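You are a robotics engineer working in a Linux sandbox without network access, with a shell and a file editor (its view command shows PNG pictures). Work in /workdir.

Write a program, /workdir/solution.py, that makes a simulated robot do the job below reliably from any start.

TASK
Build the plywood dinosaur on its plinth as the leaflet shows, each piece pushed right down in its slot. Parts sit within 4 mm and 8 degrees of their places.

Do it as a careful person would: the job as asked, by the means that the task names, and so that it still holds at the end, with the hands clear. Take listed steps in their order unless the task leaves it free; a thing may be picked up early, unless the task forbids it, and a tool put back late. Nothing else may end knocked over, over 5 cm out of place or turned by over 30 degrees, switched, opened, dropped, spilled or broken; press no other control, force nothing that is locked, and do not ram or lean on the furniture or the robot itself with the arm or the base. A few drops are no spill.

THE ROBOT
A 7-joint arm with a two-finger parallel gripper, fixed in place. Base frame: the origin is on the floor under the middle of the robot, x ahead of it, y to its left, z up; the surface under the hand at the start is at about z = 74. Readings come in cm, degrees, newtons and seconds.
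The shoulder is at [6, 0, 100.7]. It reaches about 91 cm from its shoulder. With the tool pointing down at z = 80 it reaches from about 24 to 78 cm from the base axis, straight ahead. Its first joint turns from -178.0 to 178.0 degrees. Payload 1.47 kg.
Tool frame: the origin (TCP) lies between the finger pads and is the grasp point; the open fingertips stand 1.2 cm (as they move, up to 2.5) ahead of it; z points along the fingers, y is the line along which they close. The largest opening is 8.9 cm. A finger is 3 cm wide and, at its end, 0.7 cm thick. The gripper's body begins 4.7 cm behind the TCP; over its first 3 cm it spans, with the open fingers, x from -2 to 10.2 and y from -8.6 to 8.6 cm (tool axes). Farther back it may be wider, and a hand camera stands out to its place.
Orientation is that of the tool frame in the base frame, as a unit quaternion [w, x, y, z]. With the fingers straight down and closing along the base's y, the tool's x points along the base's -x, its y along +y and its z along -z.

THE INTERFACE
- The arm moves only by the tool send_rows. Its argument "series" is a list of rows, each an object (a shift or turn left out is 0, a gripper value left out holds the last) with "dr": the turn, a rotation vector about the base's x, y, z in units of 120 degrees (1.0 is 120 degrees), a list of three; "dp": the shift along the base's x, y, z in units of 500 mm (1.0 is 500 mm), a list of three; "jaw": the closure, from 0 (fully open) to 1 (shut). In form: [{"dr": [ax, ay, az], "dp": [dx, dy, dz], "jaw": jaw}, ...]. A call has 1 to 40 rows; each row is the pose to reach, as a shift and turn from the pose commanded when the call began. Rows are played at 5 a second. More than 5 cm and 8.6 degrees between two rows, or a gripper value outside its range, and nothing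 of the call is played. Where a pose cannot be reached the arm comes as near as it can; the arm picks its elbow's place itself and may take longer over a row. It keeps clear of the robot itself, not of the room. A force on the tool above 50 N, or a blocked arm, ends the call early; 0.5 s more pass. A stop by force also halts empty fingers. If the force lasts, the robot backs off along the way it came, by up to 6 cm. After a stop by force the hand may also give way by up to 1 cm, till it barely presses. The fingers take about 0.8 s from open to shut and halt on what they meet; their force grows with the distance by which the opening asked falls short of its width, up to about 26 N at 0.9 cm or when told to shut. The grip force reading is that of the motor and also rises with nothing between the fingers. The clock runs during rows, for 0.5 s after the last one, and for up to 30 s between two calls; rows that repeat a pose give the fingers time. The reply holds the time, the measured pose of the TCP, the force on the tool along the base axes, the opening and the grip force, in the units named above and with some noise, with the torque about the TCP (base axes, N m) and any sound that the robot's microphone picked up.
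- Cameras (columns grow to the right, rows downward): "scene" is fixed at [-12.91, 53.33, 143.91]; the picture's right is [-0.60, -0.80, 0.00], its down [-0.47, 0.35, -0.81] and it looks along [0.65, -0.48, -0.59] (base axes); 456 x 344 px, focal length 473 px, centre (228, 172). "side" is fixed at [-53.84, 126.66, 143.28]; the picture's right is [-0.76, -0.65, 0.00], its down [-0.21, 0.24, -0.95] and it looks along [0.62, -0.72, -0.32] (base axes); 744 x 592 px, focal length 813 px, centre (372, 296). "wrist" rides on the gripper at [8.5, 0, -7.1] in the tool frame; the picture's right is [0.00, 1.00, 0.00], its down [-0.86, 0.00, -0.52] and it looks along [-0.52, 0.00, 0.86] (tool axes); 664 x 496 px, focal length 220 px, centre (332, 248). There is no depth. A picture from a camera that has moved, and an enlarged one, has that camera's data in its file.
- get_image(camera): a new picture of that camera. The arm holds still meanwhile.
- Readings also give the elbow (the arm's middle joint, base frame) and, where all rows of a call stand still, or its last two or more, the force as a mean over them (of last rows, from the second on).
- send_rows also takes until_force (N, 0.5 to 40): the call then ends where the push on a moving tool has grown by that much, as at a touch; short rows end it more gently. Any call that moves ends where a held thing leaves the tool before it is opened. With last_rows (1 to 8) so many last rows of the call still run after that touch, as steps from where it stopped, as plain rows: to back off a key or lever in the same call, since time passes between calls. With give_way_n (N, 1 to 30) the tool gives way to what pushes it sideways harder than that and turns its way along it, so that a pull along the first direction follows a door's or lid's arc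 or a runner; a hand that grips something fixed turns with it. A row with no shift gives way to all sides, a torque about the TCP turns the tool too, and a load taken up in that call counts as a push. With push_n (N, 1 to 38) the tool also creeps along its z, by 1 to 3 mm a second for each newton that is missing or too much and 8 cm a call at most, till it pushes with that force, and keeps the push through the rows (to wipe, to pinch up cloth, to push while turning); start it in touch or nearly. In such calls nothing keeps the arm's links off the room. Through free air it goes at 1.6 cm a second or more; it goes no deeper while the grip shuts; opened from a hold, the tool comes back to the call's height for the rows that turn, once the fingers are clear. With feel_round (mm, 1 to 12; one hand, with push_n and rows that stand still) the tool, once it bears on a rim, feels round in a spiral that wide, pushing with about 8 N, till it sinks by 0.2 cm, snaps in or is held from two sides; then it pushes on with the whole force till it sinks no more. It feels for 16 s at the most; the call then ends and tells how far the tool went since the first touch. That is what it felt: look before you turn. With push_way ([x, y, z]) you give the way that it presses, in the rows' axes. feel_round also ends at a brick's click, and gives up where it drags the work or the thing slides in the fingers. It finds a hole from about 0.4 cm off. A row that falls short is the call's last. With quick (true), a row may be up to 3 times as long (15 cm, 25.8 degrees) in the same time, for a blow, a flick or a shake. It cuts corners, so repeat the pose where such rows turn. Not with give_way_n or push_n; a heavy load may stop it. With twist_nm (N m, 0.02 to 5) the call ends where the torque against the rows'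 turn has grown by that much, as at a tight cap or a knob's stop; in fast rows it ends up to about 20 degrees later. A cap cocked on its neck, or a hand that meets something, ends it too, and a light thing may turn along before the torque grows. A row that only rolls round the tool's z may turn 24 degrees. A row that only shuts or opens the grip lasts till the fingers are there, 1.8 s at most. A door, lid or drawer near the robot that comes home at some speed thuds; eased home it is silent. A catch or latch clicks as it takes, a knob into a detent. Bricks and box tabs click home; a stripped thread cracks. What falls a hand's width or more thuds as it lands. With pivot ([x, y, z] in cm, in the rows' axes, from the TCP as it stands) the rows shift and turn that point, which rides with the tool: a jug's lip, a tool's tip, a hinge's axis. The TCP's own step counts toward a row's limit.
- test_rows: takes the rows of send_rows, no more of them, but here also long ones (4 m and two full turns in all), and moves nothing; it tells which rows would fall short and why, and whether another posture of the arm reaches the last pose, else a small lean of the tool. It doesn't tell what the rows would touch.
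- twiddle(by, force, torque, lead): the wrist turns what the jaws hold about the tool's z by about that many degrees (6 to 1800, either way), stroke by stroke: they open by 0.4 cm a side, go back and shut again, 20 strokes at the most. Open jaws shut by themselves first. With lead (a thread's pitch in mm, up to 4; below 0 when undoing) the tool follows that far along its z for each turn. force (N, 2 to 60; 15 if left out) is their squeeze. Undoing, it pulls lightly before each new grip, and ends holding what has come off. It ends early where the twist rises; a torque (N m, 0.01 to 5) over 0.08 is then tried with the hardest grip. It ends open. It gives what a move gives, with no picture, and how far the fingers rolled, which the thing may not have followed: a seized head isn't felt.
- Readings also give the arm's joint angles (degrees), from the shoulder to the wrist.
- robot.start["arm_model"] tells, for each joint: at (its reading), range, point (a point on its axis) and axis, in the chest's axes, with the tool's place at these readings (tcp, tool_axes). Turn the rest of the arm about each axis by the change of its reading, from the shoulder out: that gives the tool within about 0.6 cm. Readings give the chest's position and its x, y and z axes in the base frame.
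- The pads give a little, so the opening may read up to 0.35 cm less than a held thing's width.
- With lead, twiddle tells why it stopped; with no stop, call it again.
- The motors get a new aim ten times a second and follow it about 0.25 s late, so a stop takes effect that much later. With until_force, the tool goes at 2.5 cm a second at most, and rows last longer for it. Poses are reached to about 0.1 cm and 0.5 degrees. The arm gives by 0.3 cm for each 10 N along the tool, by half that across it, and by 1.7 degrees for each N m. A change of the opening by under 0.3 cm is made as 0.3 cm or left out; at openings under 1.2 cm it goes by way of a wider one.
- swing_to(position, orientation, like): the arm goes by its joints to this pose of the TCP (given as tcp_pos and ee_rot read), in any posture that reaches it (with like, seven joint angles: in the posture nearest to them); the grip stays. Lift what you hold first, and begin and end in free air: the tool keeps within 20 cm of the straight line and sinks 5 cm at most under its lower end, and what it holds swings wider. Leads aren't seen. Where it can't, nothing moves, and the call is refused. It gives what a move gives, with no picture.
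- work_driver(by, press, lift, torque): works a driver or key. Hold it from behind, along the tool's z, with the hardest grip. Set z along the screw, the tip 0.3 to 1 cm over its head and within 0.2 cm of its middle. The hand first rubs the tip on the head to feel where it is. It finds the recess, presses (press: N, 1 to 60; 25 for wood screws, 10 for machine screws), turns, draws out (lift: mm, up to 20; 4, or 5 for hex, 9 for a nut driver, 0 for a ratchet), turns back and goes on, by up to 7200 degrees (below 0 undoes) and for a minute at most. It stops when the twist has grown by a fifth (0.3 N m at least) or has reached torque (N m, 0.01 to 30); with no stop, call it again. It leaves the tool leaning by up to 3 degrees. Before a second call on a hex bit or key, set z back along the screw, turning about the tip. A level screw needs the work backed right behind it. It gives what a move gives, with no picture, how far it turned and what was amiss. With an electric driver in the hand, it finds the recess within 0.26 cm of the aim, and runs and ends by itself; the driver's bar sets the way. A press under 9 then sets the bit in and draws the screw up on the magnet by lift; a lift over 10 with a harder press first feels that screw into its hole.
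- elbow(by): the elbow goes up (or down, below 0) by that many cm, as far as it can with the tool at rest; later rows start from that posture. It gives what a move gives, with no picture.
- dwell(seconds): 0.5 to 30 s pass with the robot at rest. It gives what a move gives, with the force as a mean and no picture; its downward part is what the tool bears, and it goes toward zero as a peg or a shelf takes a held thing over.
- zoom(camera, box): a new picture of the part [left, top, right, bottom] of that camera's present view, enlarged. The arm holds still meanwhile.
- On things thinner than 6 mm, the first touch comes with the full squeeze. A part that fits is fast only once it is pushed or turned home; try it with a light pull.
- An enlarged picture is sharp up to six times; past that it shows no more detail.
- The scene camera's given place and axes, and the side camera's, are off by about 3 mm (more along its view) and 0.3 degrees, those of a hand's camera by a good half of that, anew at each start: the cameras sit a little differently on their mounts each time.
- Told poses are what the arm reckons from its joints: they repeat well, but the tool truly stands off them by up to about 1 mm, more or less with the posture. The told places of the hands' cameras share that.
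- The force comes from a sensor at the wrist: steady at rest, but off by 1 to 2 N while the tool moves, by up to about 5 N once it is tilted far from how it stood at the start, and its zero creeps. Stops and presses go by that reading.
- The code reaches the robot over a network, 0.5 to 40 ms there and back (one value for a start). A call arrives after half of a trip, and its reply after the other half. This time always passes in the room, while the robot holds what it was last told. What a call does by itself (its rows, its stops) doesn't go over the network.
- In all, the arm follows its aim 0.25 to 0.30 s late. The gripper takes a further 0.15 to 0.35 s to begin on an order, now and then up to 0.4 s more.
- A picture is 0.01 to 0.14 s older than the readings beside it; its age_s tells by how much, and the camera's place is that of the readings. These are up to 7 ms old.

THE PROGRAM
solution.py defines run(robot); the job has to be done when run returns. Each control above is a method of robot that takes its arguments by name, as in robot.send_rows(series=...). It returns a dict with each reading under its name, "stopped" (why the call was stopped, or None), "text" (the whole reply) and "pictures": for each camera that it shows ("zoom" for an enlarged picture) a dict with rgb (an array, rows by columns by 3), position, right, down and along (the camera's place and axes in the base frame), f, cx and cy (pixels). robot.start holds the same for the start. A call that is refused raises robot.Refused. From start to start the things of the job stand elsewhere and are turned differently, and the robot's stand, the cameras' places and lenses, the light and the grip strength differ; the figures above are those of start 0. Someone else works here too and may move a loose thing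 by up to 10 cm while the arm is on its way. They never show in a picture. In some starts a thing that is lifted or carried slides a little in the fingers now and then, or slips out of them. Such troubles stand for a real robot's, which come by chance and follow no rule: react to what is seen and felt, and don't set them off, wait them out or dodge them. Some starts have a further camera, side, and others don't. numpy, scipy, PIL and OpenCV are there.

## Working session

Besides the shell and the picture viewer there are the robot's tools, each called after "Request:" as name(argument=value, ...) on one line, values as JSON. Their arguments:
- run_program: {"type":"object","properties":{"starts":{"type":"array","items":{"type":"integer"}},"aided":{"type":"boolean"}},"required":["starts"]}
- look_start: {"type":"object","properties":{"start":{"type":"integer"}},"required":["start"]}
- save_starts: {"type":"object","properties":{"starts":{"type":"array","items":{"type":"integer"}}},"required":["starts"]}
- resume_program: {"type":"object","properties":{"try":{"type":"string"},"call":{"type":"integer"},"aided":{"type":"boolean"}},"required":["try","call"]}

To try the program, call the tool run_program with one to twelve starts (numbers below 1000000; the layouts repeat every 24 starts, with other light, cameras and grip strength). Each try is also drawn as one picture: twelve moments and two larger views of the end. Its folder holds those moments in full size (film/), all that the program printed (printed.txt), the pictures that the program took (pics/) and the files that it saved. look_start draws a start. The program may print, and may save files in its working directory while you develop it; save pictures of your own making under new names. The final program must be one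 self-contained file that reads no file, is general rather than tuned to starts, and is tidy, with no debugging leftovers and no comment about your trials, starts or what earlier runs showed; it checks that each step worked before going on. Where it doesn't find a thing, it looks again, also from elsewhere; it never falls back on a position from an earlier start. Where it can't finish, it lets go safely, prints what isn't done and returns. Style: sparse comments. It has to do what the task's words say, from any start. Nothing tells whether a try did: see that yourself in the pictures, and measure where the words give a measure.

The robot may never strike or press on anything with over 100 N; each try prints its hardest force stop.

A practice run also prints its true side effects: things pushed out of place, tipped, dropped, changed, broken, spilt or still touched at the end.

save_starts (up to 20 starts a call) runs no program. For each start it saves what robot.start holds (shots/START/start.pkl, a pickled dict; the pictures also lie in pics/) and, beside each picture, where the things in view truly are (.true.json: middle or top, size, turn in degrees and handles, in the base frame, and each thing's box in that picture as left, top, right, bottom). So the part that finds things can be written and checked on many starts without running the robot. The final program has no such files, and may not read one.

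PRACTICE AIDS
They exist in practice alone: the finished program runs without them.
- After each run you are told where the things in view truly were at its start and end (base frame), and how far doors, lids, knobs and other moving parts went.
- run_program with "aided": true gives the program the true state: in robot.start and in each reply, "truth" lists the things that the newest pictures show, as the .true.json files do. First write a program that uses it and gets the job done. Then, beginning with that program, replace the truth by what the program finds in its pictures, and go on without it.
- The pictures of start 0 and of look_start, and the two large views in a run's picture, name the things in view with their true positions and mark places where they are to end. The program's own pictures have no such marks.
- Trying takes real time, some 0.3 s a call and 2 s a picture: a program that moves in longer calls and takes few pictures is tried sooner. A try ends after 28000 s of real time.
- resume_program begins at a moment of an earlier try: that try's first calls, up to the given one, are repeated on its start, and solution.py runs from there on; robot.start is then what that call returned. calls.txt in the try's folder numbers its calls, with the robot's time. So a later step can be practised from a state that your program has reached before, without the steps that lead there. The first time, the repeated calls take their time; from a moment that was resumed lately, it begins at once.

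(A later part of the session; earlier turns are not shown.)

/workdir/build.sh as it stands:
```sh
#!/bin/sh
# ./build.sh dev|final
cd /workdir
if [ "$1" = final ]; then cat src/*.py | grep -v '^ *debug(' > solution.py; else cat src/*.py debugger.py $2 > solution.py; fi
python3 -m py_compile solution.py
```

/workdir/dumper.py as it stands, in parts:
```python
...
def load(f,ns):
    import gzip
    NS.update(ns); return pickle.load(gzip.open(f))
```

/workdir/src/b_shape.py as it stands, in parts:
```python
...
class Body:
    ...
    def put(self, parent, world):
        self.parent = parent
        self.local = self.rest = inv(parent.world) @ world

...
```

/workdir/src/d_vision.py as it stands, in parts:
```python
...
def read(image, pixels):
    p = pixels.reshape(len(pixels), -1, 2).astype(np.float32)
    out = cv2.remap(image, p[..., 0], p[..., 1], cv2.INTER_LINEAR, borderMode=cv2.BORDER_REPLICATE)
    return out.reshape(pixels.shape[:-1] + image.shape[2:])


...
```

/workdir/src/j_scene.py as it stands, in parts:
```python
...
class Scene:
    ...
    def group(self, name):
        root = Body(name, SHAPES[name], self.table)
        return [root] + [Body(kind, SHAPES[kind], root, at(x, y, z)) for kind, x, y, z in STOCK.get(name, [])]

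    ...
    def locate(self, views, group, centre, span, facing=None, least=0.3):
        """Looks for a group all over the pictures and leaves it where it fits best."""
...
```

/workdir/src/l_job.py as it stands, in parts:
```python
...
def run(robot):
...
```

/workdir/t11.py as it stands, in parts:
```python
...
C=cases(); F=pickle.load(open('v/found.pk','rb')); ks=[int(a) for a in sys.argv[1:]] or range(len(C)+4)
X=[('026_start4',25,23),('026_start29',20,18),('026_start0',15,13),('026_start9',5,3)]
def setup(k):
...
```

```bash
cd /workdir && sh build.sh dev && cat debugger.py && cat t11.py && cat sm.py && cat dropper.py main_drop.py && cat fall.py && cat dev.py
```

```text
# ---- dev only
import pickle as _pk, time as _tm, os as _os
np.set_printoptions(precision=2, suppress=True, linewidth=220)
_LOG = open('log.txt', 'w'); _N = [0]
def _overlay(v, bodies):
    g = 175 / max(np.quantile(v.rgb, .9), 20)
    im = np.clip(v.rgb[:, :, ::-1] * g, 0, 255).astype('u1').copy()
    e = Edges(v, bodies, bodies, 3, 6.0)
    if len(e.points):
        pl, st = e.peaks(); ok = ((np.abs(pl) < 1.3) & (st > .42)).any(1)
        for p, o in zip(e.pixels, ok):
            cv2.circle(im, tuple(np.round(p * 8).astype(int)), 8, (0, 255, 0) if o else (255, 0, 255), -1, cv2.LINE_AA, 3)
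    return cv2.resize(im, (int(im.shape[1] * 400 / im.shape[0]), 400), interpolation=cv2.INTER_AREA)
import sys as _sys; _sys.path.insert(0, '/workdir'); import dumper as _du
np.set_printoptions(legacy='1.25')
_TXT = open('texts.txt', 'w')
def debug(*a, show=None, dump=None, text=None):
    tag = ''
    if text:
        print(text.replace('\n', ' | '), file=_TXT, flush=True)
    if dump:
        _du.dump(dump, 'd%03d.pk' % (_N[0] + 1), globals())
        if not a: return
    if show:
        _N[0] += 1; tag = '[%03d]' % _N[0]
        cv2.imwrite('o%03d.jpg' % _N[0], np.hstack([_overlay(v, show[1]) for v in show[0]]))
    print('%5d' % _CALLS[0], *a, tag, file=_LOG, flush=True)
def scores(job, views, piece, root):
    return np.array([[f([v], b, job.bodies) for v in views] for b in ([piece], job.family(root)) for f in (match, colour_match)]).ravel()
_CALLS = [0]
class _Counted:
    def __init__(self, robot): self._r = robot
    def __getattr__(self, k):
        v = getattr(self._r, k)
        if k in ('start', 'Refused') or not callable(v): return v
        def f(*a, **kw):
            _CALLS[0] += 1
            return v(*a, **kw)
        return f
_run = run
def run(robot): _run(_Counted(robot))
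def _resume(robot, path):
    things = _du.load(path, globals()); job = things[0]
    job.arm.robot = job.eyes.robot = _Counted(robot)
    job.arm.note(job.arm.robot.dwell(seconds=0.5)); job.arm.settle()
    return things
def _snap(job, point, r=7, cams=('scene', 'side')):
    pts = point + r * np.vstack([np.eye(3), -np.eye(3)])
    debug('snap', show=([job.eyes.zoom(c, pts) for c in cams], job.bodies))
from fall import *
import time,os
C=cases(); F=pickle.load(open('v/found.pk','rb')); ks=[int(a) for a in sys.argv[1:]] or range(len(C)+4)
X=[('026_start4',25,23),('026_start29',20,18),('026_start0',15,13),('026_start9',5,3)]
def setup(k):
    if k>=len(C):
        r,a,b=X[k-len(C)]; job,piece,seat=load(r,a); views=load(r,b)[1]; m=1
    else:
        job,views,piece,centre,T=load(*C[k]); P,m=F[k]
        job.set_loose(piece,P); job.bodies.append(piece)
        seat=[s for s in job.seats if s.piece is None][0]
    g=job.group('leaflet')
    if job.locate(views,g,job.bodies[0].middle,45): job.bodies+=g
    else: print('no leaflet')
    job.rng=np.random.default_rng(0)
    return job,piece,seat,m,views
if __name__=='__main__':
  for k in ks:
    job,piece,seat,m,_=setup(k)
    if m<.35: continue
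    t=time.time(); costs,turns=job.seatable(piece,seat)
    c,sc,i=job.best_scoop(piece,costs); out='r%.0f slope %2.0f%s'%(job.arm.polar(at(*piece.middle)@DOWN)[0],90-np.degrees(np.arcsin(abs(piece.world[2,1]))),' OVER'*int(job.overhung(piece)))
    if sc: out+=' S%.1f a%d'%(c,sc.angle)
    r=job.best_clasp(piece,costs,0)
    if r: out+=' C%.1f w%.1f l%.0f'%(r[0],r[1],np.degrees(np.arccos(min(1,abs(r[2][1,2])))))
    if not sc and not r:
        c,sc,i=job.best_scoop(piece,np.zeros(len(costs)))
        out+=' ANY %.1f'%c
    print(k,piece.name,out,'t%.0f'%(time.time()-t),end=' | ')
"""sm.py RUN... : anomalies only"""
import sys,re,glob,os,numpy as np
num=lambda s:np.array([float(x) for x in re.findall(r'-?\d*\.\d*(?:e-?\d+)?|-?\d+',s) if re.search(r'\d',x)])
for pat in sys.argv[1:]:
  for d in sorted(glob.glob('/workdir/runs/%s*'%pat)):
    L=open(d+'/log.txt').read().split('\n'); out=[]; cur=''; n=0; lowp=1; lowg=1
    for l in L:
        t=l[:5]; l=l[6:].strip()
        if l.startswith('====='): n+=1; cur='%d.%s'%(n,l[6:].split()[0][:4]+l.split()[-1][0]); continue
        if l.startswith('fit hold'):
            v=re.findall(r'\[([^\]]*)\]',l); h,r,p,s=[num(x) for x in v[:4]]; k=len(s)//4
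            a=[]
            if np.abs(h[:3]).max()>.25 or np.abs(h[3:]).max()>2: a.append('hold%s'%np.round(h[[0,1,2,4]],1).tolist())
            if np.abs(r[:3]).max()>.25 or abs(r[3])>1: a.append('root%s'%np.round(r,1).tolist())
            if np.abs(p[:3]).max()>.2 or (np.abs(p[3:]).max()>2 and 'head' not in cur): a.append('piece%s'%np.round(p,1).tolist())
            if s[:2*k].mean()<.52 or s[2*k:3*k].mean()<.55: a.append('low%s'%s.tolist())
            if a: out.append('%s %s #%s'%(cur,' '.join(a),v[-1]))
        elif l.startswith('wiggled'):
            v=num(l); out.append('%s w%.2f@%.2f F%.1f'%(cur,v[0],v[3],v[6]))
        elif l.startswith('check'):
            v=re.findall(r'\[([^\]]*)\]',l); m,sc=num(v[0]),num(v[1])
            if m[0]>.15 or m[1]>3.5 or sc.mean()<.55: out.append('%s chk %s%s%.2f'%(cur,l[6:l.index('[')],m.tolist(),sc.mean()))
        elif l.startswith('play'):
            if not l.endswith('None') and 'until_force' not in l: out.append(cur+' '+re.sub(' +',' ',l)[:260])
        elif l.startswith('UNW') or l.startswith('ELBOW') or l.startswith('DROP'): pass
        elif l.startswith('SCOOP'): out.append(cur+' SCOOP '+' '.join(l.split('[')[0].split()[-2:])[:8])
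        elif l.startswith('CLASP'): out.append(cur+' CLASP %.1f'%num(l)[0])
        elif l.startswith('SLIPPED'): out.append('\n  '+cur+' SLIP')
        elif l.startswith('FOUND'): v=num(l); out.append('FOUND %.2f z%.1f slope%.0f #%d'%(v[0],v[3]-74,np.degrees(np.arccos(min(1,abs(v[6])))),v[7]))
        elif l.startswith('deep') and num(l)[0]<-.15 or l.startswith('short'): out.append(l[:11])
        elif l.startswith('spot'):
            v=num(l)
            if np.abs(v[:3]).max()>.25 or np.abs(v[3:6]).max()>3 or v[6:8].mean()<.55: out.append('spot%s #%d'%(np.round(v[:8],1).tolist(),v[-1]))
        elif re.match('[A-Z]{3}|best shift|slid',l): out.append(cur+' '+re.sub(' +',' ',l)[:150])
        if l: cpu=t
    print('==',os.path.basename(d),'steps',n,'calls',cpu,'real %.0f'%(os.path.getmtime(d+'/log.txt')-min(os.path.getmtime(f) for f in glob.glob(d+'/*.jpg')+[d+'/log.txt'])))
    print('; '.join(out))


# ---- dev only: drop pieces on purpose
import re as _re
_START = int(_re.search(r'start(\d+)', _os.getcwd()).group(1)) if 'start' in _os.getcwd() else 0
_rng = np.random.default_rng(_START)
_place = Job.place
_todo = set()
def _drop_on_way(job, piece, seat, turn):
    n = job.seats.index(seat)
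    if n not in _todo: return _place(job, piece, seat, turn)
    _todo.discard(n)
    arm = job.arm
    goal = moved(seat.world @ at(yaw=turn) @ inv(piece.world) @ arm.pose, (seat.depth + HOVER) * UP)
    path = arm.route(goal, job.cruise(), 39 if piece.name == 'backbone' else None)
    k = int(_rng.integers(2, len(path) + 1)); path = path[:k + 3]
    rows = [{'dp': ((T - arm.aim)[:3, 3] / 50).tolist(), 'dr': (turn_of(T @ inv(arm.aim)) / 120).tolist()} for T in path]
    rows[max(k - 2, 0)]['jaw'] = closure(piece.shape.thick + .8)
    arm.note(arm.robot.send_rows(series=rows)); arm.settle()
    debug('DROP at row', k, 'of', len(path))
    raise Slip
Job.place = _drop_on_way
# start // 24 % 4 picks which pieces are dropped and how far the build goes
_last, _drops = {0: (4, [0, 1, 2, 3, 4]), 1: (4, [0, 2, 3]), 2: (8, [4, 5, 6, 7, 8]), 3: (18, [9, 10, 12, 14, 17, 18])}[_START // 24 % 4]
_todo.update(_drops)
_survey = Job.survey
def _short(self):
    _survey(self); self.seats[:] = self.seats[:_last + 1]
Job.survey = _short
from dev import *
import re,os
def cases(pat='02[12]'):
    out=[]
    for d in sorted(glob.glob('/workdir/runs/%s_*'%pat)):
        for l in open(d+'/log.txt'):
            m=re.search(r'FALLEN \[(\d+)\]',l)
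            if m: out.append((os.path.basename(d),int(m.group(1))))
    return out
if __name__=='__main__':
    C=cases(); print(len(C))
    ims=[]
    for k,(r,n) in enumerate(C):
        job,views,piece,centre,T=load(r,n)
        v=views[1]; im=np.clip(v.rgb[:,:,::-1]*(175/np.quantile(v.rgb,.9)),0,255).astype('u1').copy()
        im=cv2.resize(im,(320,241),interpolation=cv2.INTER_AREA)
        cv2.putText(im,'%d %s'%(k,piece.name),(3,14),0,.5,(0,0,255),1); ims.append(im)
        if k==0: print([t for t in T if t['name'].startswith(piece.name)])
    for j in range(0,len(ims),20):
        p=ims[j:j+20]; p+=[p[0]*0]*(-len(p)%5)
        cv2.imwrite('v/f%d.png'%(j//20),np.vstack([np.hstack(p[i:i+5]) for i in range(0,len(p),5)]))
import glob,pickle,sys
exec(''.join(open(f).read() for f in sorted(glob.glob('/workdir/src/*.py'))))
from mont import mont
np.set_printoptions(precision=2,suppress=True,linewidth=200)
def overlay(v,bodies,others=None,gain=None,k=1,screens=False):
    g=gain or 170/np.quantile(v.rgb,.9)
    im=cv2.resize(np.clip(v.rgb[:,:,::-1]*g,0,255).astype('u1'),None,fx=k,fy=k,interpolation=cv2.INTER_CUBIC)
    e=Edges(v,bodies,others or bodies,3)
    if len(e.points):
        pl,st=e.peaks(); ok=((np.abs(pl)<1.3)&(st>0)).any(1)
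        for p,o in zip(e.pixels,ok): cv2.circle(im,tuple(np.round(((p+.5)*k-.5)*8).astype(int)),6,(0,255,0) if o else (255,0,255),-1,cv2.LINE_AA,3)
    if screens:
        for s,T in v.screens:
            for r in s.edges:
                p,d=v.project(apply(T,[r[:3],r[3:6]]))
                if d.min()>.5: cv2.line(im,*[tuple((q*k).astype(int)) for q in p],(255,255,0),1)
    return im
def tool(p):
    T=np.eye(4);T[:3,:3]=p['R'];T[:3,3]=p['tcp'];return T
def racked(name,T):
    r=Body(name,SHAPES[name],None,T)
    return [r]+[Body(k,SHAPES[k],r,at(x,y,z)) for k,x,y,z in STOCK.get(name,[])]
from tr import truth
def true_groups(T):
    g={}
    by=lambda n:[t for t in T if t['name'].startswith(n)]
    t=by('dinosaur')[0]; g['plinth']=at(*t['centre'][:2],74,t['yaw'])
    t=by('head')[0]; g['head']=at(*t['centre'][:2],74,t['yaw'])@at(1.45)
    t=by('backbone')[0]; g['backbone rack']=at(*t['centre'][:2],74,t['yaw'])@at(-5.6)
    t=by('large'); g['rib rack']=at(*np.mean([u['centre'][:2] for u in t],0),74,t[0]['yaw'])
    t=by('orange'); g['plate rack']=at(*np.mean([u['centre'][:2] for u in t],0),74,t[0]['yaw'])@at(0,2.75)
    return g
def start_views(i):
    s=pickle.load(open(f'/workdir/shots/{i}/start.pkl','rb')); q=s['ee_rot']
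    T=np.eye(4); T[:3,:3]=Rotation.from_quat(q[1:]+q[:1]).as_matrix(); T[:3,3]=s['tcp_pos']
    return {k:View(p,Body(k),hand_screens(T,s['gripper_width'])) for k,p in s['pictures'].items()}

import dumper
def load(run,n): return dumper.load(glob.glob('/workdir/runs/%s*/d%03d.pk'%(run,n))[0],globals())
def debug(*a,**k): pass
```

Request:
run_program(starts=[24], aided=true)

```text
start 24: the program ran to its end; ended at 752 s after 380 calls; force stops 0; side effects: none; picture: runs/029_start24/film.png
truly, at the start (base frame, cm): dinosaur plinth middle [53.1, -3.6, 75.0], turned -111.0 degrees; narrow leg piece middle [59.4, 34.3, 78.8], turned -108.0 degrees; wide leg piece middle [55.9, 23.3, 78.8], turned -108.0 degrees; backbone piece middle [30.5, -7.4, 79.4], turned -99.0 degrees; head piece middle [34.3, 21.7, 75.7], turned -84.0 degrees; small rib piece middle [46.8, 37.7, 78.3], turned -108.0 degrees; yellow back plate middle [44.9, -28.6, 77.1], turned -86.0 degrees; yellow back plate middle [50.9, -35.7, 77.1], turned -86.0 degrees; large rib piece middle [53.1, 36.0, 79.0], turned -108.0 degrees; orange back plate middle [45.4, -36.1, 77.7], turned -86.0 degrees; orange back plate middle [50.4, -28.2, 77.7], turned -86.0 degrees; large rib piece middle [49.6, 25.0, 79.0], turned -108.0 degrees; orange back plate middle [51.4, -43.2, 77.7], turned -86.0 degrees; orange back plate middle [56.4, -35.3, 77.7], turned -86.0 degrees; small rib piece middle [43.5, 27.2, 78.3], turned -108.0 degrees; yellow back plate middle [46.0, -43.6, 77.1], turned -86.0 degrees
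truly, at the end (base frame, cm): dinosaur plinth middle [53.1, -3.6, 75.0], turned -111.0 degrees; narrow leg piece middle [56.7, 5.7, 78.8], turned 159.0 degrees; wide leg piece middle [51.2, -8.2, 78.8], turned 159.0 degrees; backbone piece middle [52.4, -5.3, 84.3], turned -111.0 degrees; head piece middle [60.0, 14.1, 84.8], turned -111.0 degrees; small rib piece middle [55.8, 3.4, 84.8], turned 159.0 degrees; yellow back plate middle [48.6, -9.9, 89.3], turned 69.0 degrees; yellow back plate middle [57.5, 2.8, 88.2], turned 69.0 degrees; large rib piece middle [54.0, -1.2, 85.8], turned 158.0 degrees; orange back plate middle [55.7, -1.9, 90.5], turned 68.0 degrees; orange back plate middle [53.8, -6.6, 90.9], turned 69.0 degrees; large rib piece middle [52.1, -5.9, 86.2], turned 159.0 degrees; orange back plate middle [52.3, -0.6, 90.5], turned 69.0 degrees; orange back plate middle [50.5, -5.2, 90.9], turned 69.0 degrees; small rib piece middle [50.3, -10.5, 85.9], turned 159.0 degrees; yellow back plate middle [54.1, 4.1, 88.2], turned 68.0 degrees
The dinosaur is built.
```

```bash
cd /workdir && python3 sm.py 029 && sh build.sh final && cp solution.py fallback_030.py && grep -n "debug\|scores(" solution.py | head
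```

```text
== 029_start24 steps 20 calls   380 real 1171
2.narrl hold[-0.1, -0.1, -1.3, 0.4] #008; 3.fernf w0.14@0.77 F-0.2; 4.backb w0.14@1.08 F0.1; 5.headh hold[-0.0, 0.0, -0.2, -3.2] #021; 7.largr hold[0.1, -0.1, -0.0, 4.5] #030; 12.oranp hold[0.2, -0.0, -0.4, 0.5] #051; 13.oranp hold[0.2, -0.0, -0.3, 0.4] #055; 14.oranp hold[0.0, -0.1, -1.8, 0.3] #059; 17.yellp hold[0.2, -0.0, -0.3, 0.8] #072; 18.tails w0.14@2.02 F-0.2; 20.finaf chk narrow leg [0.02, 0.15]0.53
```

Request:
run_program(starts=[83])

```text
start 83: the program ran to its end; ended at 734 s after 385 calls; force stops 0; side effects: none; picture: runs/030_start83/film.png
truly, at the start (base frame, cm): dinosaur plinth middle [46.1, 42.3, 75.0], turned -19.0 degrees; narrow leg piece middle [23.1, 74.5, 78.8], turned -37.0 degrees; wide leg piece middle [32.3, 67.6, 78.8], turned -37.0 degrees; backbone piece middle [32.3, 27.8, 79.4], turned -37.0 degrees; head piece middle [12.8, 46.5, 75.7], turned 174.0 degrees; small rib piece middle [15.7, 63.8, 78.3], turned -37.0 degrees; yellow back plate middle [54.5, 12.9, 77.1], turned -49.0 degrees; yellow back plate middle [63.6, 10.9, 77.1], turned -49.0 degrees; large rib piece middle [19.3, 69.2, 79.0], turned -37.0 degrees; orange back plate middle [59.4, 7.3, 77.7], turned -49.0 degrees; orange back plate middle [58.7, 16.5, 77.7], turned -49.0 degrees; large rib piece middle [28.6, 62.2, 79.0], turned -37.0 degrees; orange back plate middle [68.5, 5.2, 77.7], turned -49.0 degrees; orange back plate middle [67.8, 14.5, 77.7], turned -49.0 degrees; small rib piece middle [24.4, 57.2, 78.3], turned -37.0 degrees; yellow back plate middle [64.4, 1.6, 77.1], turned -49.0 degrees
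truly, at the end (base frame, cm): dinosaur plinth middle [46.1, 42.3, 75.0], turned -19.0 degrees; narrow leg piece middle [36.6, 45.5, 78.8], turned -109.0 degrees; wide leg piece middle [50.8, 40.6, 78.8], turned -109.0 degrees; backbone piece middle [47.9, 41.6, 84.3], turned -19.0 degrees; head piece middle [28.1, 48.3, 84.8], turned -19.0 degrees; small rib piece middle [39.0, 44.7, 84.8], turned -109.0 degrees; yellow back plate middle [52.6, 38.1, 89.3], turned -20.0 degrees; yellow back plate middle [39.6, 46.4, 88.2], turned -19.0 degrees; large rib piece middle [43.7, 43.0, 85.8], turned -109.0 degrees; orange back plate middle [44.3, 44.8, 90.5], turned -19.0 degrees; orange back plate middle [49.0, 43.1, 90.9], turned -19.0 degrees; large rib piece middle [48.4, 41.4, 86.2], turned -109.0 degrees; orange back plate middle [43.1, 41.3, 90.5], turned -18.0 degrees; orange back plate middle [47.9, 39.7, 90.9], turned -19.0 degrees; small rib piece middle [53.2, 39.8, 85.9], turned -110.0 degrees; yellow back plate middle [38.4, 43.0, 88.2], turned -19.0 degrees
The dinosaur is built.
```

View /workdir/runs/030_start83/film.png

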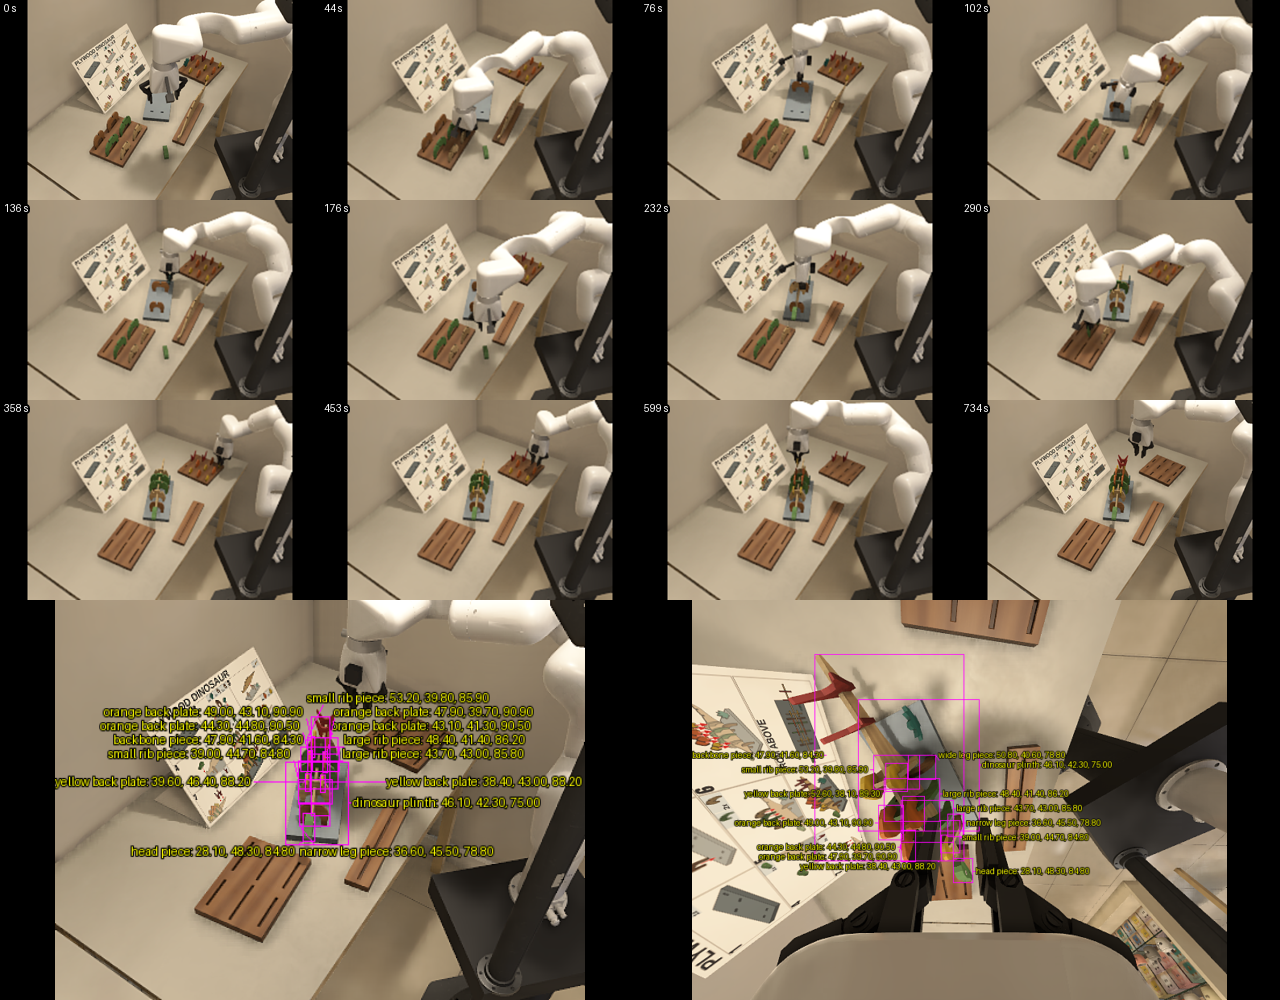

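```bash
cd /workdir && ls runs/030_start83 && cat start0/pics/000_scene.true.json 2>/dev/null | head -c 1500; ls shots | head -30
```

```text
calls.txt
film
film.png
pics
printed.txt
solution.py
0
1
10
11
2
3
4
5
6
7
8
9
```

```bash
cd /workdir && python3 - <<'E'
import re
s=open('t11.py').read()
s=s.replace("""    g=job.group('leaflet')
    if job.locate(views,g,job.bodies[0].middle,45): job.bodies+=g
    else: print('no leaflet')
""","""    run=X[k-len(C)][0] if k>=len(C) else C[k][0]
    g=job.group('leaflet'); g[0].put(job.table,L[int(run.split('start')[1])%24]); job.bodies+=g
""").replace("def setup(k):","L=pickle.load(open('v/leaflets.pk','rb'))\ndef setup(k):")
open('t11.py','w').write(s)
E
(python3 t11.py > v/t11.out 2>&1 &) ; sh build.sh dev
```

```text
(no output)
```

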